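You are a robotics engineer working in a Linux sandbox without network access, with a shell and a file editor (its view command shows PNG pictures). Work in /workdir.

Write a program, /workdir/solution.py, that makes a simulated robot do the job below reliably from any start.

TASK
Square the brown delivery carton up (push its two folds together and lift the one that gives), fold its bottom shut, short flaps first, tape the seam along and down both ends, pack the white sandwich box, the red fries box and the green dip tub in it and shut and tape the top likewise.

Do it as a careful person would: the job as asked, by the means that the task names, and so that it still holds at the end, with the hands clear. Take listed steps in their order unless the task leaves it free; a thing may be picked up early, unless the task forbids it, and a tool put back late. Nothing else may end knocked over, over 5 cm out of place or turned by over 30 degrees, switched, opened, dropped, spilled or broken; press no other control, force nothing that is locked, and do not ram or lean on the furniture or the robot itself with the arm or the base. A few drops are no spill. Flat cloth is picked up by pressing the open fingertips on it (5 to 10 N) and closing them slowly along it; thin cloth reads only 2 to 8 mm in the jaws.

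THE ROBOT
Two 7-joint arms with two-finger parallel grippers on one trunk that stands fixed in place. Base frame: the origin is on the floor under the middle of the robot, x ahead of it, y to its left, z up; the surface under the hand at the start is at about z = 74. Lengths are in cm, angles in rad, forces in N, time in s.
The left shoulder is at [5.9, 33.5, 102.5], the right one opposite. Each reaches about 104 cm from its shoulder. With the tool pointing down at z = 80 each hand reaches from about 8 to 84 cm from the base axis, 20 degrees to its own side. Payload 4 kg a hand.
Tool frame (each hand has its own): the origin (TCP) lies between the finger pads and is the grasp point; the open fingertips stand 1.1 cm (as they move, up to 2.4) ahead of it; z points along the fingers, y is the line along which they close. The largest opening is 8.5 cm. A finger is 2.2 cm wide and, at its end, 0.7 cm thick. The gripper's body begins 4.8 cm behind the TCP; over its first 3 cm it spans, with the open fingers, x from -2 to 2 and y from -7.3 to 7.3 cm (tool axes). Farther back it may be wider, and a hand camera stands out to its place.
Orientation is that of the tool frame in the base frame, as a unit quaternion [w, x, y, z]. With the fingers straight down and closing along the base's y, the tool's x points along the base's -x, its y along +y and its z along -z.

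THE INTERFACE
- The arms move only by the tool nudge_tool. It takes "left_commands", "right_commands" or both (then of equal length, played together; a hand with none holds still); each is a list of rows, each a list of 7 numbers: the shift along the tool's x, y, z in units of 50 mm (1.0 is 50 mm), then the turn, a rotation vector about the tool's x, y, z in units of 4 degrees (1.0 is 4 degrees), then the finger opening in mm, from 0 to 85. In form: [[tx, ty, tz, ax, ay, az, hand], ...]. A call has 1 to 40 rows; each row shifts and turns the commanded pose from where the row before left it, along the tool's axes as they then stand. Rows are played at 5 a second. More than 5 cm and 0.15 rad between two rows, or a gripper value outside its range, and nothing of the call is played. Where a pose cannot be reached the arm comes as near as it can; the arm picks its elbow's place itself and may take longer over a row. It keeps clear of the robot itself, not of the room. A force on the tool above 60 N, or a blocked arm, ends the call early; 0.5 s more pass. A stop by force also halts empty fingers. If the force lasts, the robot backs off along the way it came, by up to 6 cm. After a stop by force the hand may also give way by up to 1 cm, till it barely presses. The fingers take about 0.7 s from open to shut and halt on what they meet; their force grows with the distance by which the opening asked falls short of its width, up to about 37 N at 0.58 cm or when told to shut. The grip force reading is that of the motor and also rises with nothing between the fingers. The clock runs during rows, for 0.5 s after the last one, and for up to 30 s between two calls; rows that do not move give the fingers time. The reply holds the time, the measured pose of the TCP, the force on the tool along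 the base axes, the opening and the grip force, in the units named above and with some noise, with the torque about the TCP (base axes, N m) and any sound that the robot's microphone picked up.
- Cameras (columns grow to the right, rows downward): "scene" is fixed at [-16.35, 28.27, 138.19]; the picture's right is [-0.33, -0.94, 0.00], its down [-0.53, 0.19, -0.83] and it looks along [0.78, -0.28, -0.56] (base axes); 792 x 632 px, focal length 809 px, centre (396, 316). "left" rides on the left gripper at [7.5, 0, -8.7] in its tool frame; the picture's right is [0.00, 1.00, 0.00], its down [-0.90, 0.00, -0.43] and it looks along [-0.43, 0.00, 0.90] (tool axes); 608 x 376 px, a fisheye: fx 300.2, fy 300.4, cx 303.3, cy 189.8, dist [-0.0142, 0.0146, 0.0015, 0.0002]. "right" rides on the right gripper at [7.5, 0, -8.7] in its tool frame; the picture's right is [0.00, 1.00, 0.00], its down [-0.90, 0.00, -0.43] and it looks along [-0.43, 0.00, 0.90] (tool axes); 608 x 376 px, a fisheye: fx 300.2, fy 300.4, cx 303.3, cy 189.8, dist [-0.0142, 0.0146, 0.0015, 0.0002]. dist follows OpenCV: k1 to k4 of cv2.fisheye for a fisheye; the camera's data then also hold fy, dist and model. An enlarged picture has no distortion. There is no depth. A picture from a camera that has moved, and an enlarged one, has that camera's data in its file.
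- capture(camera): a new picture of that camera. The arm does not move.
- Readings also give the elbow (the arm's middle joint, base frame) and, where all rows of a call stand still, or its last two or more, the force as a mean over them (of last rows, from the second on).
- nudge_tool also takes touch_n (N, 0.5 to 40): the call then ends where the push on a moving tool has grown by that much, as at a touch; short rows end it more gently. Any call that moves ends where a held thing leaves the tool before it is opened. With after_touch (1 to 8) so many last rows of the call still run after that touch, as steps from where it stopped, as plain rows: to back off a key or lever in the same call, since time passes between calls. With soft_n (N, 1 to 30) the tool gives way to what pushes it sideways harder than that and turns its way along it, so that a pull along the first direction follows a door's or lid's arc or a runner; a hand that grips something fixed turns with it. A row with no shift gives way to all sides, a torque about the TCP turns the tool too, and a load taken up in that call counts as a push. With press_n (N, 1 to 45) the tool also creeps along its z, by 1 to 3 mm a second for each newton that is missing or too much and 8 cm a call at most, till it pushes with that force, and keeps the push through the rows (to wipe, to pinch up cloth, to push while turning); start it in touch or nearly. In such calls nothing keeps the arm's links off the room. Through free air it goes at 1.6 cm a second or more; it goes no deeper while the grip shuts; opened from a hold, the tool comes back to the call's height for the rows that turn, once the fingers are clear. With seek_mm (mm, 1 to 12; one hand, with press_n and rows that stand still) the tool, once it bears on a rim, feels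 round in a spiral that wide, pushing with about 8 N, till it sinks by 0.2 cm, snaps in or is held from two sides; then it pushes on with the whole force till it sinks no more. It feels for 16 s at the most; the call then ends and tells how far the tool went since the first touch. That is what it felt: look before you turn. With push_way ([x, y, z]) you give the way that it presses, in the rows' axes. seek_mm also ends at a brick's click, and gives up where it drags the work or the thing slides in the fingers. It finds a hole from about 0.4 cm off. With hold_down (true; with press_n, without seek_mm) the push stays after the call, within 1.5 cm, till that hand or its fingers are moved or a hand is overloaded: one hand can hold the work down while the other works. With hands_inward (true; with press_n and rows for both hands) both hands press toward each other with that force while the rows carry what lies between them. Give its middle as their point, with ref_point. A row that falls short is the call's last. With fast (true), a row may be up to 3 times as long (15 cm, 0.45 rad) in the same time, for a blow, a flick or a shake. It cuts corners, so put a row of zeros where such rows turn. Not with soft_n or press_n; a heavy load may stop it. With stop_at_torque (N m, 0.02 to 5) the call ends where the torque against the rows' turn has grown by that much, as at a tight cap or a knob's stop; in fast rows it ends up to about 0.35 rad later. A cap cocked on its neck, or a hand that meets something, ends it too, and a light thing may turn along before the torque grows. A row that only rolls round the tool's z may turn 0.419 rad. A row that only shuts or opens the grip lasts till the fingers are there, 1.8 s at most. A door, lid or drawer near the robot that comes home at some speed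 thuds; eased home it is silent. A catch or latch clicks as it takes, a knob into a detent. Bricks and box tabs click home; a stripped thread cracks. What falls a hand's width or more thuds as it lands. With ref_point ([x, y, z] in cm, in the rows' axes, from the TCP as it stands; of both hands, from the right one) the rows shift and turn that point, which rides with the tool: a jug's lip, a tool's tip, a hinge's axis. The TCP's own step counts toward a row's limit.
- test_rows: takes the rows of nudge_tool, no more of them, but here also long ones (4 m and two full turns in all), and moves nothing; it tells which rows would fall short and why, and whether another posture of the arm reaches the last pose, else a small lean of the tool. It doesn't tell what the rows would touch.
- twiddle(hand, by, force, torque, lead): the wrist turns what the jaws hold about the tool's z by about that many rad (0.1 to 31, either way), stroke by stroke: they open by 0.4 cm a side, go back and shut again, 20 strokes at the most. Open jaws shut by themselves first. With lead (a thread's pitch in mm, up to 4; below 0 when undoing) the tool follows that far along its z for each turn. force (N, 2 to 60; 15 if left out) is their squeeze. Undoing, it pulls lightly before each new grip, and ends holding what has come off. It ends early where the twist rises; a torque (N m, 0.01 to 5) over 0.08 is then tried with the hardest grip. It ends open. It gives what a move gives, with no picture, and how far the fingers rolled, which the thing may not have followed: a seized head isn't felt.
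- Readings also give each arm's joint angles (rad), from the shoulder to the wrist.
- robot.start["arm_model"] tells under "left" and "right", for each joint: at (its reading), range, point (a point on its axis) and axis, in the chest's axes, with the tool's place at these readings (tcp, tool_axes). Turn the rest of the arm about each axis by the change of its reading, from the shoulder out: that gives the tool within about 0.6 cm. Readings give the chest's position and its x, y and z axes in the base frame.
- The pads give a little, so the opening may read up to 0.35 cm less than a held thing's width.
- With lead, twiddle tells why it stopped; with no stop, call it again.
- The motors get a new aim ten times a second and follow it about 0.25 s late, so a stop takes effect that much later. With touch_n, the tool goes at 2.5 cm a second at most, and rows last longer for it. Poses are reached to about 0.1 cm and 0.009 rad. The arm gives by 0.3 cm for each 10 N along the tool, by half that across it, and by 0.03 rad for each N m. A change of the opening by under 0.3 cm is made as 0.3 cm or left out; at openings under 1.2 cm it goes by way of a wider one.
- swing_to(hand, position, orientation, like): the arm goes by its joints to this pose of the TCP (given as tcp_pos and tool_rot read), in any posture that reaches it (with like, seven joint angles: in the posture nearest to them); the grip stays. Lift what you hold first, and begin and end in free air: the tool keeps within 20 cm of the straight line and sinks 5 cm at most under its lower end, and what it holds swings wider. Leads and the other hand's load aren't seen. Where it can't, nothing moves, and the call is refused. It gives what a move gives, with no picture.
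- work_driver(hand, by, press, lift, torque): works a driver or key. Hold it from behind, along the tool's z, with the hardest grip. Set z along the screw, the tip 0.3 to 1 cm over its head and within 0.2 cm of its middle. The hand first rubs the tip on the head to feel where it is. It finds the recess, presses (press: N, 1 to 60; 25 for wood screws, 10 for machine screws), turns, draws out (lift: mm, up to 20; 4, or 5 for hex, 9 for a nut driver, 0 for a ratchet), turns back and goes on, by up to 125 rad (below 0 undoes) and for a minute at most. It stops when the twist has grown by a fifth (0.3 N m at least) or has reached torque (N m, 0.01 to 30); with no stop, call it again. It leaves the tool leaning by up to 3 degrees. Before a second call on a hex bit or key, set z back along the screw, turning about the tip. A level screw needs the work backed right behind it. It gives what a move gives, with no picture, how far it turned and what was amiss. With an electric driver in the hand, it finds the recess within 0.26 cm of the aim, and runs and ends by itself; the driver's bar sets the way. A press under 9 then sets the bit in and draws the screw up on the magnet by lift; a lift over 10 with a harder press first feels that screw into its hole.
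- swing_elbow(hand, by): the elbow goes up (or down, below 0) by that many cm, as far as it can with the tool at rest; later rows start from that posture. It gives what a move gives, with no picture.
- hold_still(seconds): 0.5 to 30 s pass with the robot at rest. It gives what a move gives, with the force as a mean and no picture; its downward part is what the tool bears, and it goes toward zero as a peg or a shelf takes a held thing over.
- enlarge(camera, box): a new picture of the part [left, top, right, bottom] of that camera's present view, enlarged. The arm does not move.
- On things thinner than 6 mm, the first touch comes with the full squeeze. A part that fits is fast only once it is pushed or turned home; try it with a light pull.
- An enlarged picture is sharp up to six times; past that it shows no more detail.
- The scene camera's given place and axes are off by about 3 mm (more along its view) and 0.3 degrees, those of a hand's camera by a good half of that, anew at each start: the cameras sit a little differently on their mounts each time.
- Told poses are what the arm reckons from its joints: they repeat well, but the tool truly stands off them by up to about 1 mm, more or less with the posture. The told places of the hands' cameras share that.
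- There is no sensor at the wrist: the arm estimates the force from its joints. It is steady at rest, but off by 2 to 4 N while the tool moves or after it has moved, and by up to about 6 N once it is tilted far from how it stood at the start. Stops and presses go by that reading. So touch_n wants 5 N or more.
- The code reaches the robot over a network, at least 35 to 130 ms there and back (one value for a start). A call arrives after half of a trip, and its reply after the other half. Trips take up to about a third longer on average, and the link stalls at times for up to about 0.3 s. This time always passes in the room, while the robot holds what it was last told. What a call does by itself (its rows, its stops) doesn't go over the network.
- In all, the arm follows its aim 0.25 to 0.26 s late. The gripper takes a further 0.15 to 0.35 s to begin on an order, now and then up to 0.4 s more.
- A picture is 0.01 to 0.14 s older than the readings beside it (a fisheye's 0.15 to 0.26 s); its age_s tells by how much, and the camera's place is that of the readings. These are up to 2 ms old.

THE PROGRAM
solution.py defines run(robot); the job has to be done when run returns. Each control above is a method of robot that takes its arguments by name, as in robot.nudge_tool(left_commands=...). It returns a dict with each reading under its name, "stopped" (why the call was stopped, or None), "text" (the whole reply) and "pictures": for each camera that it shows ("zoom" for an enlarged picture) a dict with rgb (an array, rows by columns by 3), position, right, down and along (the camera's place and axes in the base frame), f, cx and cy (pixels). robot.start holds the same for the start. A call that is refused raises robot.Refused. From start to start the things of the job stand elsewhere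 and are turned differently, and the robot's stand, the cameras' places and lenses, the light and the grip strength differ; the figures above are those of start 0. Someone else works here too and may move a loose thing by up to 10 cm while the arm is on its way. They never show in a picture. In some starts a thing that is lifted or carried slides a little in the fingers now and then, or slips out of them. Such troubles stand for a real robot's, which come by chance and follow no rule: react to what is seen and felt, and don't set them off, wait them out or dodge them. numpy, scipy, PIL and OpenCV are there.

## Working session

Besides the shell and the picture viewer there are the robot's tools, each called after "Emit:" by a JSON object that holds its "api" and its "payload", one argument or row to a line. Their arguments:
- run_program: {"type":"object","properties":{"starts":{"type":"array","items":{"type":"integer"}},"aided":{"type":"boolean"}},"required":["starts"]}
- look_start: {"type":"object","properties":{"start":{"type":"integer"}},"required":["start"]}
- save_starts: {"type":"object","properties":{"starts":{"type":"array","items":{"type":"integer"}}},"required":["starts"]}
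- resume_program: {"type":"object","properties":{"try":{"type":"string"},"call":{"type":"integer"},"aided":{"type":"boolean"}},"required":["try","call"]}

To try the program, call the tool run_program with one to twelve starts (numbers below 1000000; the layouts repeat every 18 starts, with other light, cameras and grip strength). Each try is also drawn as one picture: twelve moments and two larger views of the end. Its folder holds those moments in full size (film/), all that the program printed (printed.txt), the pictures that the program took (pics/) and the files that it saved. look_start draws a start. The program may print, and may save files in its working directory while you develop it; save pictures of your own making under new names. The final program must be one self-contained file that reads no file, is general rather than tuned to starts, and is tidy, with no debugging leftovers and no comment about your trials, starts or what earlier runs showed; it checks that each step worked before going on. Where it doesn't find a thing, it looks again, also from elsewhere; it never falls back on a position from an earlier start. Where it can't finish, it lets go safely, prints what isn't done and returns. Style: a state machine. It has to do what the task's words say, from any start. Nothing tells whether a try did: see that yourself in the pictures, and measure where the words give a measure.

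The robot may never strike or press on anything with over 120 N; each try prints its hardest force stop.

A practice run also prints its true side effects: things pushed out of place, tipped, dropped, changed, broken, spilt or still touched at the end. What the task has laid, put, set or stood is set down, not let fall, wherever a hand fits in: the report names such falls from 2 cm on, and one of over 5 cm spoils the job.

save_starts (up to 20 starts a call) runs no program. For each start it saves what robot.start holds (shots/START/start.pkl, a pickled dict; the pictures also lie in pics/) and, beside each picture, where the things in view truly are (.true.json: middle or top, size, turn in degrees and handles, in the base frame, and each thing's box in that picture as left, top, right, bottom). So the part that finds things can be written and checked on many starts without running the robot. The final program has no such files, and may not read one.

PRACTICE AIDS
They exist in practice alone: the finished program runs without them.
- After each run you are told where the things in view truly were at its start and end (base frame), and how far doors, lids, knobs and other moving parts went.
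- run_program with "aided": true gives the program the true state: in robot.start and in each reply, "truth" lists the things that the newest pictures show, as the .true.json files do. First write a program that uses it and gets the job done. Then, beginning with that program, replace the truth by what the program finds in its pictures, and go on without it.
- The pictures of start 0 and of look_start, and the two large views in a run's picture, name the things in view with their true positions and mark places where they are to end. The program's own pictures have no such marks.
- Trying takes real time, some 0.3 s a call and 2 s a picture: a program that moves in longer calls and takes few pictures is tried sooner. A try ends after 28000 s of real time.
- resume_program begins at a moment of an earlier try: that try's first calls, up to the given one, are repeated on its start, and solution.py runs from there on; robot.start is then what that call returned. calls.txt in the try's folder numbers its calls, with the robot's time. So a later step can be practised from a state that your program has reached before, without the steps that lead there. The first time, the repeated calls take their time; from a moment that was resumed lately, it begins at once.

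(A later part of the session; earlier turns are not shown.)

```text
truly, at the end (base frame, cm): brown delivery carton middle [53.2, -21.2, 87.6], turned -60.0 degrees; white sandwich box middle [53.7, 12.1, 77.3], turned -58.0 degrees; brown delivery carton inside top [60.8, -16.9, 92.1], turned -60.0 degrees; red fries box middle [45.5, 7.6, 77.2], turned -63.0 degrees; green dip tub middle [37.7, 2.8, 77.1], turned -60.0 degrees; brown delivery carton right bottom flap middle [66.8, -27.3, 96.6], turned to -0.0 degrees (shut 90.0, open 0.0); brown delivery carton left bottom flap middle [54.6, -6.2, 96.6], turned to -0.0 degrees (shut 90.0, open 0.0); brown delivery carton right wall middle [66.8, -27.3, 87.6], turned to 90.8 degrees (shut 90.0, open 0.0); brown delivery carton front bottom flap middle [53.2, -21.2, 97.0], turned to 0.0 degrees (shut 90.0, open 0.0); brown delivery carton back bottom flap middle [68.2, -12.3, 97.0], turned to 0.0 degrees (shut 90.0, open 0.0); brown delivery carton left wall middle [54.6, -6.2, 87.6], turned to 90.8 degrees (shut 90.0, open 0.0); brown delivery carton right top flap middle [66.7, -27.2, 78.7], turned to 1.3 degrees (shut 90.0, open 0.0); brown delivery carton back wall middle [68.2, -12.3, 87.6], turned to 89.2 degrees (shut 90.0, open 0.0); brown delivery carton left top flap middle [54.6, -6.2, 78.7], turned to -0.0 degrees (shut 90.0, open 0.0); brown delivery carton front top flap middle [53.3, -21.2, 78.3], turned to 0.8 degrees (shut 90.0, open 0.0); black order board middle [45.9, 7.6, 74.6], turned -60.0 degrees
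truly, parts that move: brown delivery carton left top flap turns from 90 (shut) to 0 (open) degrees: 0 at the start, 0 to 0 on the way, -0 at the end; brown delivery carton left wall turns from 90 (shut) to 0 (open) degrees: 2 at the start, 2 to 135 on the way, 90.8 at the end; brown delivery carton left bottom flap turns from 90 (shut) to 0 (open) degrees: 0 at the start, 0 to 0 on the way, -0 at the end; brown delivery carton front bottom flap turns from 90 (shut) to 0 (open) degrees: 0 at the start, 0 to 0.1 on the way, 0 at the end; brown delivery carton front top flap turns from 90 (shut) to 0 (open) degrees: 0 at the start, 0 to 0.8 on the way, 0.8 at the end; brown delivery carton back bottom flap turns from 90 (shut) to 0 (open) degrees: 0 at the start, 0 to 0 on the way, 0 at the end; brown delivery carton right bottom flap turns from 90 (shut) to 0 (open) degrees: -0 at the start, -0 to -0 on the way, -0 at the end; brown delivery carton back wall turns from 90 (shut) to 0 (open) degrees: 178 at the start, 45 to 178 on the way, 89.2 at the end
tape: the tape gun slipped out of the fingers
fetch_gun: the tape gun is not to be seen
locate_gun: the tape gun is not to be seen
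locate_gun: the tape gun is not to be seen
locate_gun: the tape gun is not to be seen
back_off: an arm was stopped: stopped in row 3 (left hand): the arm was blocked (forearm on something outside); the commanded pose is now the measured one
Traceback (most recent call last):
  File "solution.py", line 1202, in run
    state = state()
  File "solution.py", line 1962, in state
    return real(self)
  File "solution.py", line 2010, in locate_gun
    try: return _locate(self)
                ~~~~~~~^^^^^^
  File "solution.py", line 1528, in locate_gun
    self.gun = self.look_around(GUN, self.gun, lambda guess: self.eyes.gun(guess) or self.eyes.overturned_gun(guess), ['right'])
               ~~~~~~~~~~~~~~~~^^^^^^^^^^^^^^^^^^^^^^^^^^^^^^^^^^^^^^^^^^^^^^^^^^^^^^^^^^^^^^^^^^^^^^^^^^^^^^^^^^^^^^^^^^^^^^^^^
  File "solution.py", line 1292, in look_around
    raise Trouble(f'the {name} is not to be seen')
<run_path>.Trouble: the tape gun is not to be seen

During handling of the above exception, another exception occurred:

Traceback (most recent call last):
  File "solution.py", line 2018, in run
    try: _run(robot)
         ~~~~^^^^^^^
  File "solution.py", line 1986, in run
    else: job.run(job.survey)
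          ~~~~~~~^^^^^^^^^^^^
  File "solution.py", line 1205, in run
    state = self.recover(state, trouble)
  File "solution.py", line 1227, in recover
    return self.locate_food if isinstance(trouble, Slip) else state
                                          ^^^^^^^
UnboundLocalError: cannot access local variable 'trouble' where it is not associated with a value

start 5: the program ran to its end; ended at 278 s after 129 calls; force stops 0; side effects: order gun is still touched; picture: runs/032_start5/film.png
truly, at the start (base frame, cm): brown delivery carton middle [60.3, -16.5, 74.2], turned -33.0 degrees; white sandwich box middle [47.6, 7.3, 77.3], turned -112.0 degrees; brown delivery carton inside top [57.9, -20.3, 82.8], turned -33.0 degrees; red fries box middle [38.9, 11.1, 77.2], turned -117.0 degrees; green dip tub middle [30.7, 14.7, 77.1], turned -114.0 degrees; brown delivery carton left bottom flap middle [52.5, -22.2, 74.9], turned to 0.0 degrees (shut 90.0, open 0.0); brown delivery carton front bottom flap middle [55.3, -24.4, 74.2], turned to 0.0 degrees (shut 90.0, open 0.0); brown delivery carton left wall middle [57.4, -14.6, 74.9], turned to 2.0 degrees (shut 90.0, open 0.0); black order board middle [39.4, 10.9, 74.6], turned -114.0 degrees; brown delivery carton back bottom flap middle [69.5, -33.6, 75.2], turned to 0.0 degrees (shut 90.0, open 0.0); brown delivery carton right bottom flap middle [72.7, -35.2, 74.5], turned to -0.0 degrees (shut 90.0, open 0.0); brown delivery carton back wall middle [74.6, -25.7, 75.2], turned to 178.0 degrees (shut 90.0, open 0.0); brown delivery carton left top flap middle [62.3, -7.1, 74.9], turned to 0.0 degrees (shut 90.0, open 0.0); brown delivery carton front top flap middle [65.4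, -8.6, 74.2], turned to 0.0 degrees (shut 90.0, open 0.0); brown delivery carton right wall middle [77.6, -27.6, 74.5], turned to 2.0 degrees (shut 90.0, open 0.0); brown delivery carton back top flap middle [79.7, -17.8, 75.2], turned to 0.0 degrees (shut 90.0, open 0.0)
truly, at the end (base frame, cm): brown delivery carton middle [53.1, -21.0, 87.6], turned -60.0 degrees; white sandwich box middle [47.6, 7.3, 77.3], turned -112.0 degrees; brown delivery carton inside top [60.6, -16.6, 92.1], turned -60.0 degrees; red fries box middle [38.9, 11.1, 77.2], turned -117.0 degrees; red tape gun middle [76.4, -51.5, 77.8], turned 84.0 degrees; brown delivery carton left bottom flap middle [54.5, -6.0, 96.6], turned to -0.0 degrees (shut 90.0, open 0.0); brown delivery carton back bottom flap middle [68.1, -12.3, 97.0], turned to 0.0 degrees (shut 90.0, open 0.0); brown delivery carton left wall middle [54.5, -6.0, 87.6], turned to 90.1 degrees (shut 90.0, open 0.0); brown delivery carton right top flap middle [66.6, -27.1, 78.7], turned to 1.5 degrees (shut 90.0, open 0.0); brown delivery carton front bottom flap middle [53.1, -21.0, 97.0], turned to 0.0 degrees (shut 90.0, open 0.0); brown delivery carton right wall middle [66.7, -27.2, 87.6], turned to 90.1 degrees (shut 90.0, open 0.0); brown delivery carton back wall middle [68.1, -12.3, 87.6], turned to 89.9 degrees (shut 90.0, open 0.0); brown delivery carton right bottom flap middle [66.7, -27.2, 96.6], turned to -0.0 degrees (shut 90.0, open 0.0); brown delivery carton left top flap middle [54.5, -6.0, 78.7], turned to -0.0 degrees (shut 90.0, open 0.0); brown delivery carton back top flap middle [68.1, -12.3, 78.3], turned to 0.0 degrees (shut 90.0, open 0.0); black order board middle [39.4, 10.9, 74.6], turned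 -114.0 degrees
truly, parts that move: brown delivery carton left bottom flap turns from 90 (shut) to 0 (open) degrees: 0 at the start, 0 to 0 on the way, -0 at the end; brown delivery carton front bottom flap turns from 90 (shut) to 0 (open) degrees: 0 at the start, 0 to 0 on the way, 0 at the end; brown delivery carton left wall turns from 90 (shut) to 0 (open) degrees: 2 at the start, 2 to 135 on the way, 90.1 at the end; brown delivery carton back bottom flap turns from 90 (shut) to 0 (open) degrees: 0 at the start, 0 to 0 on the way, 0 at the end; brown delivery carton right bottom flap turns from 90 (shut) to 0 (open) degrees: -0 at the start, -0 to -0 on the way, -0 at the end; brown delivery carton back wall turns from 90 (shut) to 0 (open) degrees: 178 at the start, 45 to 178 on the way, 89.9 at the end; brown delivery carton left top flap turns from 90 (shut) to 0 (open) degrees: 0 at the start, 0 to 0 on the way, -0 at the end; brown delivery carton front top flap turns from 90 (shut) to 0 (open) degrees: 0 at the start, 0 to 0.8 on the way, 0.8 at the end
tape: the tape gun slipped out of the fingers
tape: the tape gun slipped out of the fingers
fetch_gun: the fingers do not get down beside the tape gun
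fetch_gun: the fingers do not get down beside the tape gun
fetch_gun: the fingers do not get down beside the tape gun
back_off: an arm was stopped: stopped in row 3 (left hand): the arm was blocked (forearm on something outside); the commanded pose is now the measured one
fetch_gun: the fingers do not get down beside the tape gun
back_off: an arm was stopped: stopped in row 3 (left hand): the arm was blocked (forearm on something outside); the commanded pose is now the measured one
Not done: taping its bottom, packing it, taping its top

start 8: the program ran to its end; ended at 224 s after 99 calls; force stops 0; side effects: none; picture: runs/032_start8/film.png
truly, at the start (base frame, cm): brown delivery carton middle [60.6, -10.1, 74.2], turned -53.0 degrees; white sandwich box middle [52.6, 12.3, 77.3], turned -135.0 degrees; brown delivery carton inside top [57.0, -12.8, 82.8], turned -53.0 degrees; red fries box middle [46.1, 19.2, 77.2], turned -140.0 degrees; green dip tub middle [40.0, 25.8, 77.1], turned -137.0 degrees; brown delivery carton front bottom flap middle [53.0, -15.7, 74.2], turned to 0.0 degrees (shut 90.0, open 0.0); brown delivery carton left bottom flap middle [51.2, -12.7, 74.9], turned to 0.0 degrees (shut 90.0, open 0.0); brown delivery carton back bottom flap middle [63.1, -29.4, 75.2], turned to 0.0 degrees (shut 90.0, open 0.0); brown delivery carton left wall middle [58.5, -7.3, 74.9], turned to 2.0 degrees (shut 90.0, open 0.0); black order board middle [46.5, 18.9, 74.6], turned -137.0 degrees; brown delivery carton right bottom flap middle [65.6, -31.9, 74.5], turned to -0.0 degrees (shut 90.0, open 0.0); brown delivery carton back wall middle [70.7, -23.8, 75.2], turned to 178.0 degrees (shut 90.0, open 0.0); brown delivery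 carton right wall middle [72.8, -26.6, 74.5], turned to 2.0 degrees (shut 90.0, open 0.0); brown delivery carton left top flap middle [65.7, -1.9, 74.9], turned to 0.0 degrees (shut 90.0, open 0.0); brown delivery carton front top flap middle [68.1, -4.5, 74.2], turned to 0.0 degrees (shut 90.0, open 0.0); brown delivery carton back top flap middle [78.2, -18.2, 75.2], turned to 0.0 degrees (shut 90.0, open 0.0)
truly, at the end (base frame, cm): brown delivery carton middle [53.2, -20.7, 87.6], turned -66.0 degrees; white sandwich box middle [52.8, 13.2, 77.3], turned -135.0 degrees; red fries box middle [46.1, 19.3, 77.2], turned -140.0 degrees; red tape gun middle [85.4, -54.5, 78.9], turned 148.0 degrees; brown delivery carton left bottom flap middle [56.3, -6.3, 96.6], turned to 0.0 degrees (shut 90.0, open 0.0); brown delivery carton left wall middle [56.3, -6.3, 87.6], turned to 87.9 degrees (shut 90.0, open 0.0); brown delivery carton back bottom flap middle [69.3, -14.2, 97.0], turned to 0.0 degrees (shut 90.0, open 0.0); brown delivery carton front bottom flap middle [53.2, -20.7, 97.0], turned to 0.0 degrees (shut 90.0, open 0.0); brown delivery carton back wall middle [69.3, -14.2, 87.6], turned to 92.1 degrees (shut 90.0, open 0.0); brown delivery carton left top flap middle [56.3, -6.3, 78.7], turned to 0.0 degrees (shut 90.0, open 0.0); brown delivery carton right top flap middle [66.1, -28.5, 78.7], turned to 1.4 degrees (shut 90.0, open 0.0); brown delivery carton right wall middle [66.2, -28.6, 87.6], turned to 87.9 degrees (shut 90.0, open 0.0); brown delivery carton right bottom flap middle [66.2, -28.6, 96.6], turned to -0.0 degrees (shut 90.0, open 0.0); black order board middle [46.5, 18.9, 74.6], turned -137.0 degrees; brown delivery carton back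 top flap middle [69.3, -14.2, 78.3], turned to 0.0 degrees (shut 90.0, open 0.0)
truly, parts that move: brown delivery carton front bottom flap turns from 90 (shut) to 0 (open) degrees: 0 at the start, 0 to 0 on the way, 0 at the end; brown delivery carton left bottom flap turns from 90 (shut) to 0 (open) degrees: 0 at the start, 0 to 0 on the way, 0 at the end; brown delivery carton back bottom flap turns from 90 (shut) to 0 (open) degrees: 0 at the start, 0 to 0 on the way, 0 at the end; brown delivery carton left wall turns from 90 (shut) to 0 (open) degrees: 2 at the start, 2 to 135 on the way, 87.9 at the end; brown delivery carton right bottom flap turns from 90 (shut) to 0 (open) degrees: -0 at the start, -0 to -0 on the way, -0 at the end; brown delivery carton back wall turns from 90 (shut) to 0 (open) degrees: 178 at the start, 45 to 178 on the way, 92.1 at the end; brown delivery carton right wall turns from 90 (shut) to 0 (open) degrees: 2 at the start, 2 to 135 on the way, 87.9 at the end; brown delivery carton left top flap turns from 90 (shut) to 0 (open) degrees: 0 at the start, 0 to 0 on the way, 0 at the end
tape: the tape gun slipped out of the fingers
turn_gun: the fingers do not get down beside the tape gun
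turn_gun: the fingers do not get down beside the tape gun
turn_gun: the fingers do not get down beside the tape gun
turn_gun: the fingers do not get down beside the tape gun
back_off: an arm was stopped: stopped in row 3 (left hand): the arm was blocked; the commanded pose is now the measured one
Not done: taping its bottom, packing it, taping its top

start 11: the program ran to its end; ended at 665 s after 250 calls; force stops 0; side effects: none; picture: runs/032_start11/film.png
truly, at the start (base frame, cm): brown delivery carton middle [64.5, -12.7, 74.2], turned -57.0 degrees; white sandwich box middle [45.7, 17.7, 77.3], turned 111.0 degrees; brown delivery carton inside top [60.7, -15.2, 82.8], turned -57.0 degrees; red fries box middle [54.7, 20.8, 77.2], turned 106.0 degrees; green dip tub middle [63.2, 23.7, 77.1], turned 109.0 degrees; black order board middle [54.2, 20.6, 74.6], turned 109.0 degrees; brown delivery carton left bottom flap middle [55.0, -14.7, 74.9], turned to 0.0 degrees (shut 90.0, open 0.0); brown delivery carton front bottom flap middle [56.6, -17.9, 74.2], turned to 0.0 degrees (shut 90.0, open 0.0); brown delivery carton left wall middle [62.5, -9.8, 74.9], turned to 2.0 degrees (shut 90.0, open 0.0); brown delivery carton back bottom flap middle [66.0, -32.1, 75.2], turned to 0.0 degrees (shut 90.0, open 0.0); brown delivery carton right bottom flap middle [68.2, -34.8, 74.5], turned to -0.0 degrees (shut 90.0, open 0.0); brown delivery carton back wall middle [73.8, -26.9, 75.2], turned to 178.0 degrees (shut 90.0, open 0.0); brown delivery carton left top flap middle [70.0, -4.9, 74.9], turned to 0.0 degrees (shut 90.0, open 0.0); brown delivery carton right wall middle [75.7, -29.9, 74.5], turned to 2.0 degrees (shut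 90.0, open 0.0); brown delivery carton front top flap middle [72.3, -7.6, 74.2], turned to 0.0 degrees (shut 90.0, open 0.0); brown delivery carton back top flap middle [81.6, -21.8, 75.2], turned to 0.0 degrees (shut 90.0, open 0.0)
truly, at the end (base frame, cm): brown delivery carton middle [56.1, -17.6, 87.6], turned -64.0 degrees; white sandwich box middle [45.8, 18.4, 77.3], turned 110.0 degrees; brown delivery carton inside top [64.0, -13.9, 92.1], turned -64.0 degrees; red fries box middle [54.7, 20.8, 77.2], turned 106.0 degrees; green dip tub middle [63.2, 23.7, 77.1], turned 109.0 degrees; brown delivery carton left bottom flap middle [58.7, -2.9, 96.6], turned to -0.0 degrees (shut 90.0, open 0.0); brown delivery carton left wall middle [58.7, -2.9, 87.6], turned to 89.5 degrees (shut 90.0, open 0.0); brown delivery carton right bottom flap middle [69.3, -24.9, 96.6], turned to -0.0 degrees (shut 90.0, open 0.0); brown delivery carton back bottom flap middle [71.8, -10.2, 97.0], turned to 0.0 degrees (shut 90.0, open 0.0); brown delivery carton front bottom flap middle [56.1, -17.6, 97.0], turned to 0.1 degrees (shut 90.0, open 0.0); brown delivery carton right wall middle [69.3, -24.9, 87.6], turned to 89.5 degrees (shut 90.0, open 0.0); brown delivery carton back wall middle [71.8, -10.2, 87.6], turned to 90.5 degrees (shut 90.0, open 0.0); brown delivery carton left top flap middle [58.7, -2.9, 78.7], turned to -0.0 degrees (shut 90.0, open 0.0); red tape gun middle [78.2, -48.8, 78.1], turned 95.0 degrees; black order board middle [54.2, 20.7, 74.6], turned 109.0 degrees; brown delivery carton right top flap middle [69.3, -24.9, 78.7], turned to -0.0 degrees (shut 90.0, open 0.0)
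truly, parts that move: brown delivery carton left bottom flap turns from 90 (shut) to 0 (open) degrees: 0 at the start, 0 to 0 on the way, -0 at the end; brown delivery carton front bottom flap turns from 90 (shut) to 0 (open) degrees: 0 at the start, 0 to 0.2 on the way, 0.1 at the end; brown delivery carton left wall turns from 90 (shut) to 0 (open) degrees: 2 at the start, 2 to 135 on the way, 89.5 at the end; brown delivery carton back bottom flap turns from 90 (shut) to 0 (open) degrees: 0 at the start, 0 to 0 on the way, 0 at the end; brown delivery carton right bottom flap turns from 90 (shut) to 0 (open) degrees: -0 at the start, -0 to -0 on the way, -0 at the end; brown delivery carton back wall turns from 90 (shut) to 0 (open) degrees: 178 at the start, 45 to 178 on the way, 90.5 at the end; brown delivery carton left top flap turns from 90 (shut) to 0 (open) degrees: 0 at the start, 0 to 0 on the way, -0 at the end; brown delivery carton right wall turns from 90 (shut) to 0 (open) degrees: 2 at the start, 2 to 135 on the way, 89.5 at the end
tape: the tape gun slipped out of the fingers
fetch_gun: the fingers do not get down beside the tape gun

start 17: the program crashed; ended at 241 s after 116 calls; force stops 0; side effects: order gun on the floor; picture: runs/032_start17/film.png
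truly, at the start (base frame, cm): brown delivery carton middle [61.0, -14.7, 74.2], turned -46.0 degrees; white sandwich box middle [38.7, 21.7, 77.3], turned 42.0 degrees; brown delivery carton inside top [57.8, -17.7, 82.8], turned -46.0 degrees; red fries box middle [44.8, 14.4, 77.2], turned 37.0 degrees; green dip tub middle [50.5, 7.5, 77.1], turned 40.0 degrees; brown delivery carton left bottom flap middle [52.1, -18.3, 74.9], turned to 0.0 degrees (shut 90.0, open 0.0); black order board middle [44.4, 14.8, 74.6], turned 40.0 degrees; brown delivery carton front bottom flap middle [54.2, -21.1, 74.2], turned to 0.0 degrees (shut 90.0, open 0.0); brown delivery carton left wall middle [58.6, -12.1, 74.9], turned to 2.0 degrees (shut 90.0, open 0.0); brown delivery carton back bottom flap middle [65.9, -33.4, 75.2], turned to 0.0 degrees (shut 90.0, open 0.0); brown delivery carton left top flap middle [65.1, -5.9, 74.9], turned to 0.0 degrees (shut 90.0, open 0.0); brown delivery carton right bottom flap middle [68.6, -35.7, 74.5], turned to -0.0 degrees (shut 90.0, open 0.0); brown delivery carton back wall middle [72.7, -27.0, 75.2], turned to 178.0 degrees (shut 90.0, open 0.0); brown delivery carton front top flap middle [67.8, -8.2, 74.2], turned to 0.0 degrees (shut 90.0, open 0.0); brown delivery carton right wall middle [75.2, -29.5, 74.5], turned to 2.0 degrees (shut 90.0, open 0.0); brown delivery carton back top flap middle [79.5, -20.5, 75.2], turned to 0.0 degrees (shut 90.0, open 0.0)
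truly, at the end (base frame, cm): brown delivery carton middle [54.1, -14.4, 87.6], turned -64.0 degrees; white sandwich box middle [38.7, 21.7, 77.3], turned 42.0 degrees; brown delivery carton inside top [61.8, -10.6, 92.1], turned -64.0 degrees; red fries box middle [44.8, 14.4, 77.2], turned 37.0 degrees; green dip tub middle [50.5, 7.5, 77.1], turned 40.0 degrees; brown delivery carton left bottom flap middle [56.5, 0.2, 96.6], turned to 0.0 degrees (shut 90.0, open 0.0); brown delivery carton back bottom flap middle [69.8, -7.0, 97.0], turned to 0.0 degrees (shut 90.0, open 0.0); brown delivery carton right bottom flap middle [67.3, -21.7, 96.6], turned to -0.0 degrees (shut 90.0, open 0.0); brown delivery carton left wall middle [56.5, 0.2, 87.6], turned to 88.9 degrees (shut 90.0, open 0.0); brown delivery carton front bottom flap middle [54.1, -14.4, 97.0], turned to 0.1 degrees (shut 90.0, open 0.0); brown delivery carton right wall middle [67.3, -21.6, 87.6], turned to 88.9 degrees (shut 90.0, open 0.0); brown delivery carton back wall middle [69.8, -7.0, 87.6], turned to 91.1 degrees (shut 90.0, open 0.0); brown delivery carton left top flap middle [56.5, 0.2, 78.7], turned to 0.1 degrees (shut 90.0, open 0.0); brown delivery carton right top flap middle [67.2, -21.5, 78.7], turned to 1.5 degrees (shut 90.0, open 0.0); brown delivery carton back top flap middle [69.8, -7.0, 78.3], turned to 0.0 degrees (shut 90.0, open 0.0); black order board middle [44.4, 14.8, 74.6], turned 40.0 degrees
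truly, parts that move: brown delivery carton left bottom flap turns from 90 (shut) to 0 (open) degrees: 0 at the start, 0 to 0 on the way, 0 at the end; brown delivery carton front bottom flap turns from 90 (shut) to 0 (open) degrees: 0 at the start, 0 to 0.1 on the way, 0.1 at the end; brown delivery carton left wall turns from 90 (shut) to 0 (open) degrees: 2 at the start, 2 to 135 on the way, 88.9 at the end; brown delivery carton back bottom flap turns from 90 (shut) to 0 (open) degrees: 0 at the start, 0 to 0 on the way, 0 at the end; brown delivery carton left top flap turns from 90 (shut) to 0 (open) degrees: 0 at the start, 0 to 0.1 on the way, 0.1 at the end; brown delivery carton right bottom flap turns from 90 (shut) to 0 (open) degrees: -0 at the start, -0 to -0 on the way, -0 at the end; brown delivery carton back wall turns from 90 (shut) to 0 (open) degrees: 178 at the start, 45 to 178 on the way, 91.1 at the end; brown delivery carton front top flap turns from 90 (shut) to 0 (open) degrees: 0 at the start, 0 to 0.6 on the way, 0.6 at the end
fetch_gun: the fingers do not get down beside the tape gun
tape: the tape gun slipped out of the fingers
locate_gun: the tape gun is not to be seen
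locate_gun: the tape gun is not to be seen
locate_gun: the tape gun is not to be seen
back_off: an arm was stopped: stopped in row 3 (left hand): the arm was blocked (forearm on something outside); the commanded pose is now the measured one
Traceback (most recent call last):
  File "solution.py", line 1202, in run
    state = state()
  File "solution.py", line 1962, in state
    return real(self)
  File "solution.py", line 2010, in locate_gun
    try: return _locate(self)
                ~~~~~~~^^^^^^
  File "solution.py", line 1528, in locate_gun
    self.gun = self.look_around(GUN, self.gun, lambda guess: self.eyes.gun(guess) or self.eyes.overturned_gun(guess), ['right'])
               ~~~~~~~~~~~~~~~~^^^^^^^^^^^^^^^^^^^^^^^^^^^^^^^^^^^^^^^^^^^^^^^^^^^^^^^^^^^^^^^^^^^^^^^^^^^^^^^^^^^^^^^^^^^^^^^^^
  File "solution.py", line 1292, in look_around
    raise Trouble(f'the {name} is not to be seen')
<run_path>.Trouble: the tape gun is not to be seen

During handling of the above exception, another exception occurred:

Traceback (most recent call last):
  File "solution.py", line 2018, in run
    try: _run(robot)
         ~~~~^^^^^^^
  File "solution.py", line 1986, in run
    else: job.run(job.survey)
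          ~~~~~~~^^^^^^^^^^^^
  File "solution.py", line 1205, in run
    state = self.recover(state, trouble)
  File "solution.py", line 1227, in recover
    return self.locate_food if isinstance(trouble, Slip) else state
                                          ^^^^^^^
UnboundLocalError: cannot access local variable 'trouble' where it is not associated with a value

start 1: the program ran to its end; ended at 261 s after 122 calls; force stops 0; side effects: none; picture: runs/032_start1/film.png
truly, at the start (base frame, cm): brown delivery carton middle [62.9, -20.1, 74.2], turned -99.0 degrees; white sandwich box middle [80.8, 1.9, 77.3], turned 180.0 degrees; brown delivery carton inside top [58.5, -19.4, 82.8], turned -99.0 degrees; red fries box middle [81.2, 11.3, 77.2], turned 175.0 degrees; green dip tub middle [81.6, 20.3, 77.1], turned 178.0 degrees; brown delivery carton back bottom flap middle [50.9, -35.4, 75.2], turned to 0.0 degrees (shut 90.0, open 0.0); brown delivery carton front bottom flap middle [53.6, -18.6, 74.2], turned to 0.0 degrees (shut 90.0, open 0.0); brown delivery carton left bottom flap middle [54.6, -15.2, 74.9], turned to 0.0 degrees (shut 90.0, open 0.0); brown delivery carton right bottom flap middle [50.8, -38.9, 74.5], turned to -0.0 degrees (shut 90.0, open 0.0); brown delivery carton back wall middle [60.2, -36.9, 75.2], turned to 178.0 degrees (shut 90.0, open 0.0); brown delivery carton left wall middle [63.4, -16.6, 74.9], turned to 2.0 degrees (shut 90.0, open 0.0); brown delivery carton right wall middle [59.7, -40.4, 74.5], turned to 2.0 degrees (shut 90.0, open 0.0); brown delivery carton back top flap middle [69.5, -38.4, 75.2], turned to 0.0 degrees (shut 90.0, open 0.0); brown delivery carton front top flap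 middle [72.2, -21.6, 74.2], turned to 0.0 degrees (shut 90.0, open 0.0); brown delivery carton left top flap middle [72.3, -18.1, 74.9], turned to 0.0 degrees (shut 90.0, open 0.0); brown delivery carton right top flap middle [68.5, -41.8, 74.5], turned to -0.0 degrees (shut 90.0, open 0.0)
truly, at the end (base frame, cm): brown delivery carton middle [52.3, -21.6, 87.6], turned -66.0 degrees; white sandwich box middle [80.8, 1.9, 77.3], turned 180.0 degrees; brown delivery carton inside top [60.2, -18.0, 92.1], turned -66.0 degrees; red fries box middle [81.2, 11.3, 77.2], turned 175.0 degrees; green dip tub middle [81.6, 20.3, 77.1], turned 178.0 degrees; brown delivery carton left bottom flap middle [55.2, -7.0, 96.6], turned to -0.0 degrees (shut 90.0, open 0.0); red tape gun middle [71.0, -53.9, 78.9], turned 90.0 degrees; brown delivery carton right bottom flap middle [65.3, -29.2, 96.6], turned to -0.0 degrees (shut 90.0, open 0.0); brown delivery carton back bottom flap middle [68.2, -14.7, 97.0], turned to 0.0 degrees (shut 90.0, open 0.0); brown delivery carton right wall middle [65.3, -29.2, 87.6], turned to 89.1 degrees (shut 90.0, open 0.0); brown delivery carton left wall middle [55.2, -7.0, 87.6], turned to 89.1 degrees (shut 90.0, open 0.0); brown delivery carton front bottom flap middle [52.3, -21.6, 97.0], turned to 0.0 degrees (shut 90.0, open 0.0); brown delivery carton back wall middle [68.2, -14.7, 87.6], turned to 90.9 degrees (shut 90.0, open 0.0); brown delivery carton right top flap middle [65.2, -29.1, 78.7], turned to 1.5 degrees (shut 90.0, open 0.0); brown delivery carton left top flap middle [55.2, -7.0, 78.7], turned to -0.0 degrees (shut 90.0, open 0.0)
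truly, parts that move: brown delivery carton back bottom flap turns from 90 (shut) to 0 (open) degrees: 0 at the start, 0 to 0 on the way, 0 at the end; brown delivery carton front bottom flap turns from 90 (shut) to 0 (open) degrees: 0 at the start, 0 to 0 on the way, 0 at the end; brown delivery carton left bottom flap turns from 90 (shut) to 0 (open) degrees: 0 at the start, 0 to 0 on the way, -0 at the end; brown delivery carton right bottom flap turns from 90 (shut) to 0 (open) degrees: -0 at the start, -0 to -0 on the way, -0 at the end; brown delivery carton back wall turns from 90 (shut) to 0 (open) degrees: 178 at the start, 45 to 178 on the way, 90.9 at the end; brown delivery carton left wall turns from 90 (shut) to 0 (open) degrees: 2 at the start, 2 to 135 on the way, 89.1 at the end; brown delivery carton right wall turns from 90 (shut) to 0 (open) degrees: 2 at the start, 2 to 135 on the way, 89.1 at the end; brown delivery carton back top flap turns from 90 (shut) to 0 (open) degrees: 0 at the start, 0 to 0 on the way, 0 at the end
tape: the tape gun slipped out of the fingers
fetch_gun: the fingers do not get down beside the tape gun
fetch_gun: the fingers do not get down beside the tape gun
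fetch_gun: the fingers do not get down beside the tape gun
fetch_gun: the fingers do not get down beside the tape gun
Not done: taping its bottom, packing it, taping its top

start 7: the program ran to its end; ended at 251 s after 111 calls; force stops 0; side effects: none; picture: runs/032_start7/film.png
truly, at the start (base frame, cm): brown delivery carton middle [60.8, -15.5, 74.2], turned -100.0 degrees; white sandwich box middle [87.9, 13.3, 77.3], turned -89.0 degrees; brown delivery carton inside top [56.4, -14.8, 82.8], turned -100.0 degrees; red fries box middle [78.4, 13.5, 77.2], turned -94.0 degrees; green dip tub middle [69.4, 13.7, 77.1], turned -91.0 degrees; brown delivery carton back bottom flap middle [48.6, -30.6, 75.2], turned to 0.0 degrees (shut 90.0, open 0.0); brown delivery carton right bottom flap middle [48.4, -34.2, 74.5], turned to -0.0 degrees (shut 90.0, open 0.0); brown delivery carton back wall middle [57.8, -32.3, 75.2], turned to 178.0 degrees (shut 90.0, open 0.0); brown delivery carton front bottom flap middle [51.5, -13.9, 74.2], turned to 0.0 degrees (shut 90.0, open 0.0); brown delivery carton left bottom flap middle [52.5, -10.5, 74.9], turned to 0.0 degrees (shut 90.0, open 0.0); brown delivery carton right wall middle [57.2, -35.8, 74.5], turned to 2.0 degrees (shut 90.0, open 0.0); brown delivery carton left wall middle [61.4, -12.1, 74.9], turned to 2.0 degrees (shut 90.0, open 0.0); brown delivery carton back top flap middle [67.1, -33.9, 75.2], turned to 0.0 degrees (shut 90.0, open 0.0); brown delivery carton right top flap middle [66.1, -37.3, 74.5], turned to -0.0 degrees (shut 90.0, open 0.0); brown delivery carton front top flap middle [70.0, -17.2, 74.2], turned to 0.0 degrees (shut 90.0, open 0.0); brown delivery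 carton left top flap middle [70.3, -13.6, 74.9], turned to 0.0 degrees (shut 90.0, open 0.0)
truly, at the end (base frame, cm): brown delivery carton middle [53.0, -23.3, 87.6], turned -67.0 degrees; white sandwich box middle [87.9, 13.3, 77.3], turned -89.0 degrees; red fries box middle [78.4, 13.5, 77.2], turned -94.0 degrees; green dip tub middle [69.4, 13.7, 77.1], turned -91.0 degrees; brown delivery carton left bottom flap middle [56.3, -8.7, 96.6], turned to 0.0 degrees (shut 90.0, open 0.0); red tape gun middle [79.8, -66.6, 76.7], turned 152.0 degrees; brown delivery carton back bottom flap middle [69.1, -16.7, 97.0], turned to 0.0 degrees (shut 90.0, open 0.0); brown delivery carton left wall middle [56.3, -8.7, 87.6], turned to 89.5 degrees (shut 90.0, open 0.0); brown delivery carton front bottom flap middle [53.0, -23.3, 97.0], turned to 0.1 degrees (shut 90.0, open 0.0); brown delivery carton back wall middle [69.1, -16.7, 87.6], turned to 90.5 degrees (shut 90.0, open 0.0); brown delivery carton left top flap middle [56.3, -8.7, 78.7], turned to 0.0 degrees (shut 90.0, open 0.0); brown delivery carton right bottom flap middle [65.8, -31.2, 96.6], turned to -0.0 degrees (shut 90.0, open 0.0)
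truly, parts that move: brown delivery carton back bottom flap turns from 90 (shut) to 0 (open) degrees: 0 at the start, 0 to 0 on the way, 0 at the end; brown delivery carton right bottom flap turns from 90 (shut) to 0 (open) degrees: -0 at the start, -0 to -0 on the way, -0 at the end; brown delivery carton back wall turns from 90 (shut) to 0 (open) degrees: 178 at the start, 45 to 178 on the way, 90.5 at the end; brown delivery carton front bottom flap turns from 90 (shut) to 0 (open) degrees: 0 at the start, 0 to 0.1 on the way, 0.1 at the end; brown delivery carton left bottom flap turns from 90 (shut) to 0 (open) degrees: 0 at the start, 0 to 0 on the way, 0 at the end; brown delivery carton right wall turns from 90 (shut) to 0 (open) degrees: 2 at the start, 2 to 135 on the way, 89.5 at the end; brown delivery carton left wall turns from 90 (shut) to 0 (open) degrees: 2 at the start, 2 to 135 on the way, 89.5 at the end; brown delivery carton back top flap turns from 90 (shut) to 0 (open) degrees: 0 at the start, 0 to 0 on the way, 0 at the end
tape: the tape gun slipped out of the fingers
turn_gun: the fingers do not get down beside the tape gun
turn_gun: the fingers do not get down beside the tape gun
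turn_gun: the fingers do not get down beside the tape gun
turn_gun: the fingers do not get down beside the tape gun
Not done: taping its bottom, packing it, taping its top

start 9: the program ran to its end; ended at 322 s after 148 calls; force stops 0; side effects: none; picture: runs/032_start9/film.png
truly, at the start (base frame, cm): brown delivery carton middle [67.9, -21.5, 74.2], turned -101.0 degrees; white sandwich box middle [75.4, 18.4, 77.3], turned 15.0 degrees; brown delivery carton inside top [63.5, -20.7, 82.8], turned -101.0 degrees; red fries box middle [77.5, 9.2, 77.2], turned 10.0 degrees; green dip tub middle [79.6, 0.4, 77.1], turned 13.0 degrees; brown delivery carton back bottom flap middle [55.5, -36.4, 75.2], turned to 0.0 degrees (shut 90.0, open 0.0); brown delivery carton front bottom flap middle [58.7, -19.7, 74.2], turned to 0.0 degrees (shut 90.0, open 0.0); brown delivery carton left bottom flap middle [59.8, -16.4, 74.9], turned to 0.0 degrees (shut 90.0, open 0.0); brown delivery carton back wall middle [64.7, -38.2, 75.2], turned to 178.0 degrees (shut 90.0, open 0.0); brown delivery carton left wall middle [68.6, -18.1, 74.9], turned to 2.0 degrees (shut 90.0, open 0.0); brown delivery carton back top flap middle [73.9, -40.0, 75.2], turned to 0.0 degrees (shut 90.0, open 0.0)
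truly, at the end (base frame, cm): brown delivery carton middle [50.9, -18.4, 87.6], turned -66.0 degrees; white sandwich box middle [75.5, 18.7, 77.3], turned 15.0 degrees; brown delivery carton inside top [58.9, -14.9, 92.1], turned -66.0 degrees; red fries box middle [77.6, 9.4, 77.2], turned 10.0 degrees; green dip tub middle [79.6, 0.6, 77.1], turned 13.0 degrees; brown delivery carton right bottom flap middle [64.0, -26.3, 96.6], turned to -0.1 degrees (shut 90.0, open 0.0); brown delivery carton left bottom flap middle [54.1, -4.1, 96.6], turned to 0.1 degrees (shut 90.0, open 0.0); brown delivery carton right wall middle [64.0, -26.3, 87.6], turned to 87.6 degrees (shut 90.0, open 0.0); red tape gun middle [66.2, -42.6, 78.9], turned 81.0 degrees; brown delivery carton front bottom flap middle [51.0, -18.4, 97.0], turned to 0.1 degrees (shut 90.0, open 0.0); brown delivery carton back bottom flap middle [67.1, -12.0, 97.0], turned to 0.0 degrees (shut 90.0, open 0.0); brown delivery carton right top flap middle [63.9, -26.2, 78.7], turned to 1.1 degrees (shut 90.0, open 0.0); brown delivery carton left wall middle [54.1, -4.0, 87.6], turned to 87.6 degrees (shut 90.0, open 0.0); brown delivery carton back wall middle [67.1, -12.0, 87.6], turned to 92.4 degrees (shut 90.0, open 0.0); brown delivery carton front top flap middle [51.0, -18.4, 78.3], turned to 0.6 degrees (shut 90.0, open 0.0); brown delivery carton left top flap middle [54.1, -4.1, 78.7], turned to 0.1 degrees (shut 90.0, open 0.0)
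truly, parts that move: brown delivery carton back bottom flap turns from 90 (shut) to 0 (open) degrees: 0 at the start, 0 to 0 on the way, 0 at the end; brown delivery carton front bottom flap turns from 90 (shut) to 0 (open) degrees: 0 at the start, 0 to 0.1 on the way, 0.1 at the end; brown delivery carton left bottom flap turns from 90 (shut) to 0 (open) degrees: 0 at the start, 0 to 0.1 on the way, 0.1 at the end; brown delivery carton back wall turns from 90 (shut) to 0 (open) degrees: 178 at the start, 45 to 178 on the way, 92.4 at the end; brown delivery carton left wall turns from 90 (shut) to 0 (open) degrees: 2 at the start, 2 to 135 on the way, 87.6 at the end; brown delivery carton back top flap turns from 90 (shut) to 0 (open) degrees: 0 at the start, 0 to 0 on the way, 0 at the end; brown delivery carton left top flap turns from 90 (shut) to 0 (open) degrees: 0 at the start, 0 to 0.1 on the way, 0.1 at the end; brown delivery carton front top flap turns from 90 (shut) to 0 (open) degrees: 0 at the start, 0 to 0.6 on the way, 0.6 at the end
tape: the tape gun slipped out of the fingers
turn_gun: the fingers do not get down beside the tape gun
fetch_gun: the fingers do not get down beside the tape gun
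fetch_gun: the fingers do not get down beside the tape gun
fetch_gun: the fingers do not get down beside the tape gun
fetch_gun: the fingers do not get down beside the tape gun
Not done: taping its bottom, packing it, taping its top

start 12: the program ran to its end; ended at 398 s after 177 calls; force stops 0; side effects: none; picture: runs/032_start12/film.png
truly, at the start (base frame, cm): brown delivery carton middle [58.5, -17.5, 74.2], turned -90.0 degrees; white sandwich box middle [61.9, 16.9, 77.3], turned 70.0 degrees; brown delivery carton inside top [54.0, -17.5, 82.8], turned -90.0 degrees; red fries box middle [70.8, 13.4, 77.2], turned 65.0 degrees; green dip tub middle [79.1, 10.1, 77.1], turned 68.0 degrees; brown delivery carton back bottom flap middle [49.1, -34.5, 75.2], turned to 0.0 degrees (shut 90.0, open 0.0); brown delivery carton right bottom flap middle [49.5, -38.0, 74.5], turned to -0.0 degrees (shut 90.0, open 0.0); brown delivery carton back wall middle [58.5, -34.5, 75.2], turned to 178.0 degrees (shut 90.0, open 0.0); brown delivery carton front bottom flap middle [49.1, -17.5, 74.2], turned to 0.0 degrees (shut 90.0, open 0.0); brown delivery carton right wall middle [58.5, -38.0, 74.5], turned to 2.0 degrees (shut 90.0, open 0.0); brown delivery carton left bottom flap middle [49.5, -14.0, 74.9], turned to 0.0 degrees (shut 90.0, open 0.0); black order board middle [70.3, 13.6, 74.6], turned 68.0 degrees; brown delivery carton left wall middle [58.5, -14.0, 74.9], turned to 2.0 degrees (shut 90.0, open 0.0); brown delivery carton back top flap middle [67.9, -34.5, 75.2], turned to 0.0 degrees (shut 90.0, open 0.0); brown delivery carton right top flap middle [67.5, -38.0, 74.5], turned to -0.0 degrees (shut 90.0, open 0.0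); brown delivery carton front top flap middle [67.9, -17.5, 74.2], turned to 0.0 degrees (shut 90.0, open 0.0)
truly, at the end (base frame, cm): brown delivery carton middle [47.2, -27.2, 87.6], turned -69.0 degrees; white sandwich box middle [62.6, 17.5, 77.3], turned 70.0 degrees; brown delivery carton inside top [55.3, -24.1, 92.1], turned -69.0 degrees; red fries box middle [70.8, 13.4, 77.2], turned 65.0 degrees; green dip tub middle [79.1, 10.1, 77.1], turned 68.0 degrees; red tape gun middle [75.4, -69.1, 78.9], turned 104.0 degrees; brown delivery carton left bottom flap middle [51.0, -12.9, 96.6], turned to 0.0 degrees (shut 90.0, open 0.0); brown delivery carton back bottom flap middle [63.6, -21.3, 97.0], turned to 0.0 degrees (shut 90.0, open 0.0); brown delivery carton left wall middle [51.0, -12.9, 87.6], turned to 88.7 degrees (shut 90.0, open 0.0); brown delivery carton front bottom flap middle [47.2, -27.2, 97.0], turned to 0.1 degrees (shut 90.0, open 0.0)
truly, parts that move: brown delivery carton back bottom flap turns from 90 (shut) to 0 (open) degrees: 0 at the start, 0 to 0 on the way, 0 at the end; brown delivery carton right bottom flap turns from 90 (shut) to 0 (open) degrees: -0 at the start, -0 to -0 on the way, -0 at the end; brown delivery carton back wall turns from 90 (shut) to 0 (open) degrees: 178 at the start, 45 to 178 on the way, 91.3 at the end; brown delivery carton front bottom flap turns from 90 (shut) to 0 (open) degrees: 0 at the start, 0 to 0.1 on the way, 0.1 at the end; brown delivery carton right wall turns from 90 (shut) to 0 (open) degrees: 2 at the start, 2 to 135 on the way, 88.7 at the end; brown delivery carton left bottom flap turns from 90 (shut) to 0 (open) degrees: 0 at the start, 0 to 0 on the way, 0 at the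 end; brown delivery carton left wall turns from 90 (shut) to 0 (open) degrees: 2 at the start, 2 to 135 on the way, 88.7 at the end; brown delivery carton back top flap turns from 90 (shut) to 0 (open) degrees: 0 at the start, 0 to 0 on the way, 0 at the end
tape: the tape gun slipped out of the fingers
turn_gun: the fingers do not get down beside the tape gun
tape: the tape gun slipped out of the fingers
tape: the tape gun slipped out of the fingers
turn_gun: the fingers do not get down beside the tape gun
turn_gun: the fingers do not get down beside the tape gun
turn_gun: the fingers do not get down beside the tape gun
turn_gun: the fingers do not get down beside the tape gun
Not done: taping its bottom, packing it, taping its top

start 14: the program ran to its end; ended at 340 s after 150 calls; force stops 0; side effects: none; picture: runs/032_start14/film.png
truly, at the start (base frame, cm): brown delivery carton middle [63.5, -22.5, 74.2], turned -90.0 degrees; white sandwich box middle [79.0, 22.5, 77.3], turned 2.0 degrees; brown delivery carton inside top [59.0, -22.5, 82.8], turned -90.0 degrees; red fries box middle [79.0, 13.0, 77.2], turned -3.0 degrees; green dip tub middle [79.0, 4.0, 77.1], turned 0.0 degrees; brown delivery carton back bottom flap middle [54.1, -39.5, 75.2], turned to 0.0 degrees (shut 90.0, open 0.0); brown delivery carton back wall middle [63.5, -39.5, 75.2], turned to 178.0 degrees (shut 90.0, open 0.0); brown delivery carton front bottom flap middle [54.1, -22.5, 74.2], turned to 0.0 degrees (shut 90.0, open 0.0); brown delivery carton back top flap middle [72.9, -39.5, 75.2], turned to 0.0 degrees (shut 90.0, open 0.0); brown delivery carton left bottom flap middle [54.5, -19.0, 74.9], turned to 0.0 degrees (shut 90.0,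 open 0.0); brown delivery carton left wall middle [63.5, -19.0, 74.9], turned to 2.0 degrees (shut 90.0, open 0.0); brown delivery carton front top flap middle [72.9, -22.5, 74.2], turned to 0.0 degrees (shut 90.0, open 0.0); brown delivery carton left top flap middle [72.5, -19.0, 74.9], turned to 0.0 degrees (shut 90.0, open 0.0); red tape gun middle [67.5, -64.0, 76.9], turned 0.0 degrees; black order board middle [79.0, 13.5, 74.6], turned 0.0 degrees
truly, at the end (base frame, cm): brown delivery carton middle [52.9, -23.3, 87.6], turned -67.0 degrees; white sandwich box middle [79.0, 22.5, 77.3], turned 2.0 degrees; brown delivery carton inside top [60.9, -19.9, 92.1], turned -67.0 degrees; red fries box middle [79.0, 13.0, 77.2], turned -3.0 degrees; green dip tub middle [79.0, 4.0, 77.1], turned 0.0 degrees; red tape gun middle [86.4, -62.9, 78.9], turned 127.0 degrees; brown delivery carton left bottom flap middle [56.3, -8.7, 96.6], turned to -0.0 degrees (shut 90.0, open 0.0); brown delivery carton back bottom flap middle [69.0, -16.7, 97.0], turned to 0.0 degrees (shut 90.0, open 0.0); brown delivery carton left wall middle [56.3, -8.7, 87.6], turned to 89.6 degrees (shut 90.0, open 0.0); brown delivery carton front bottom flap middle [52.9, -23.3, 97.0], turned to 0.0 degrees (shut 90.0, open 0.0); brown delivery carton right bottom flap middle [65.7, -31.2, 96.6], turned to -0.0 degrees (shut 90.0, open 0.0); carton leaflet middle [100.5, -31.0, 87.3], turned -90.0 degrees; brown delivery carton back wall middle [69.0, -16.7, 87.6], turned to 90.4 degrees (shut 90.0, open 0.0); brown delivery carton right wall middle [65.7, -31.2, 87.6], turned to 89.6 degrees (shut 90.0, open 0.0)
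truly, parts that move: brown delivery carton back bottom flap turns from 90 (shut) to 0 (open) degrees: 0 at the start, 0 to 0 on the way, 0 at the end; brown delivery carton back wall turns from 90 (shut) to 0 (open) degrees: 178 at the start, 45 to 178 on the way, 90.4 at the end; brown delivery carton front bottom flap turns from 90 (shut) to 0 (open) degrees: 0 at the start, 0 to 0 on the way, 0 at the end; brown delivery carton back top flap turns from 90 (shut) to 0 (open) degrees: 0 at the start, 0 to 0 on the way, -0 at the end; brown delivery carton left bottom flap turns from 90 (shut) to 0 (open) degrees: 0 at the start, 0 to 0 on the way, -0 at the end; brown delivery carton left wall turns from 90 (shut) to 0 (open) degrees: 2 at the start, 2 to 135 on the way, 89.6 at the end; brown delivery carton front top flap turns from 90 (shut) to 0 (open) degrees: 0 at the start, 0 to 0.6 on the way, 0.6 at the end; brown delivery carton left top flap turns from 90 (shut) to 0 (open) degrees: 0 at the start, 0 to 0 on the way, -0 at the end
tape: the tape gun slipped out of the fingers
tape: the tape gun slipped out of the fingers
turn_gun: the fingers do not get down beside the tape gun
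turn_gun: the fingers do not get down beside the tape gun
turn_gun: the fingers do not get down beside the tape gun
turn_gun: the fingers do not get down beside the tape gun
Not done: taping its bottom, packing it, taping its top
```

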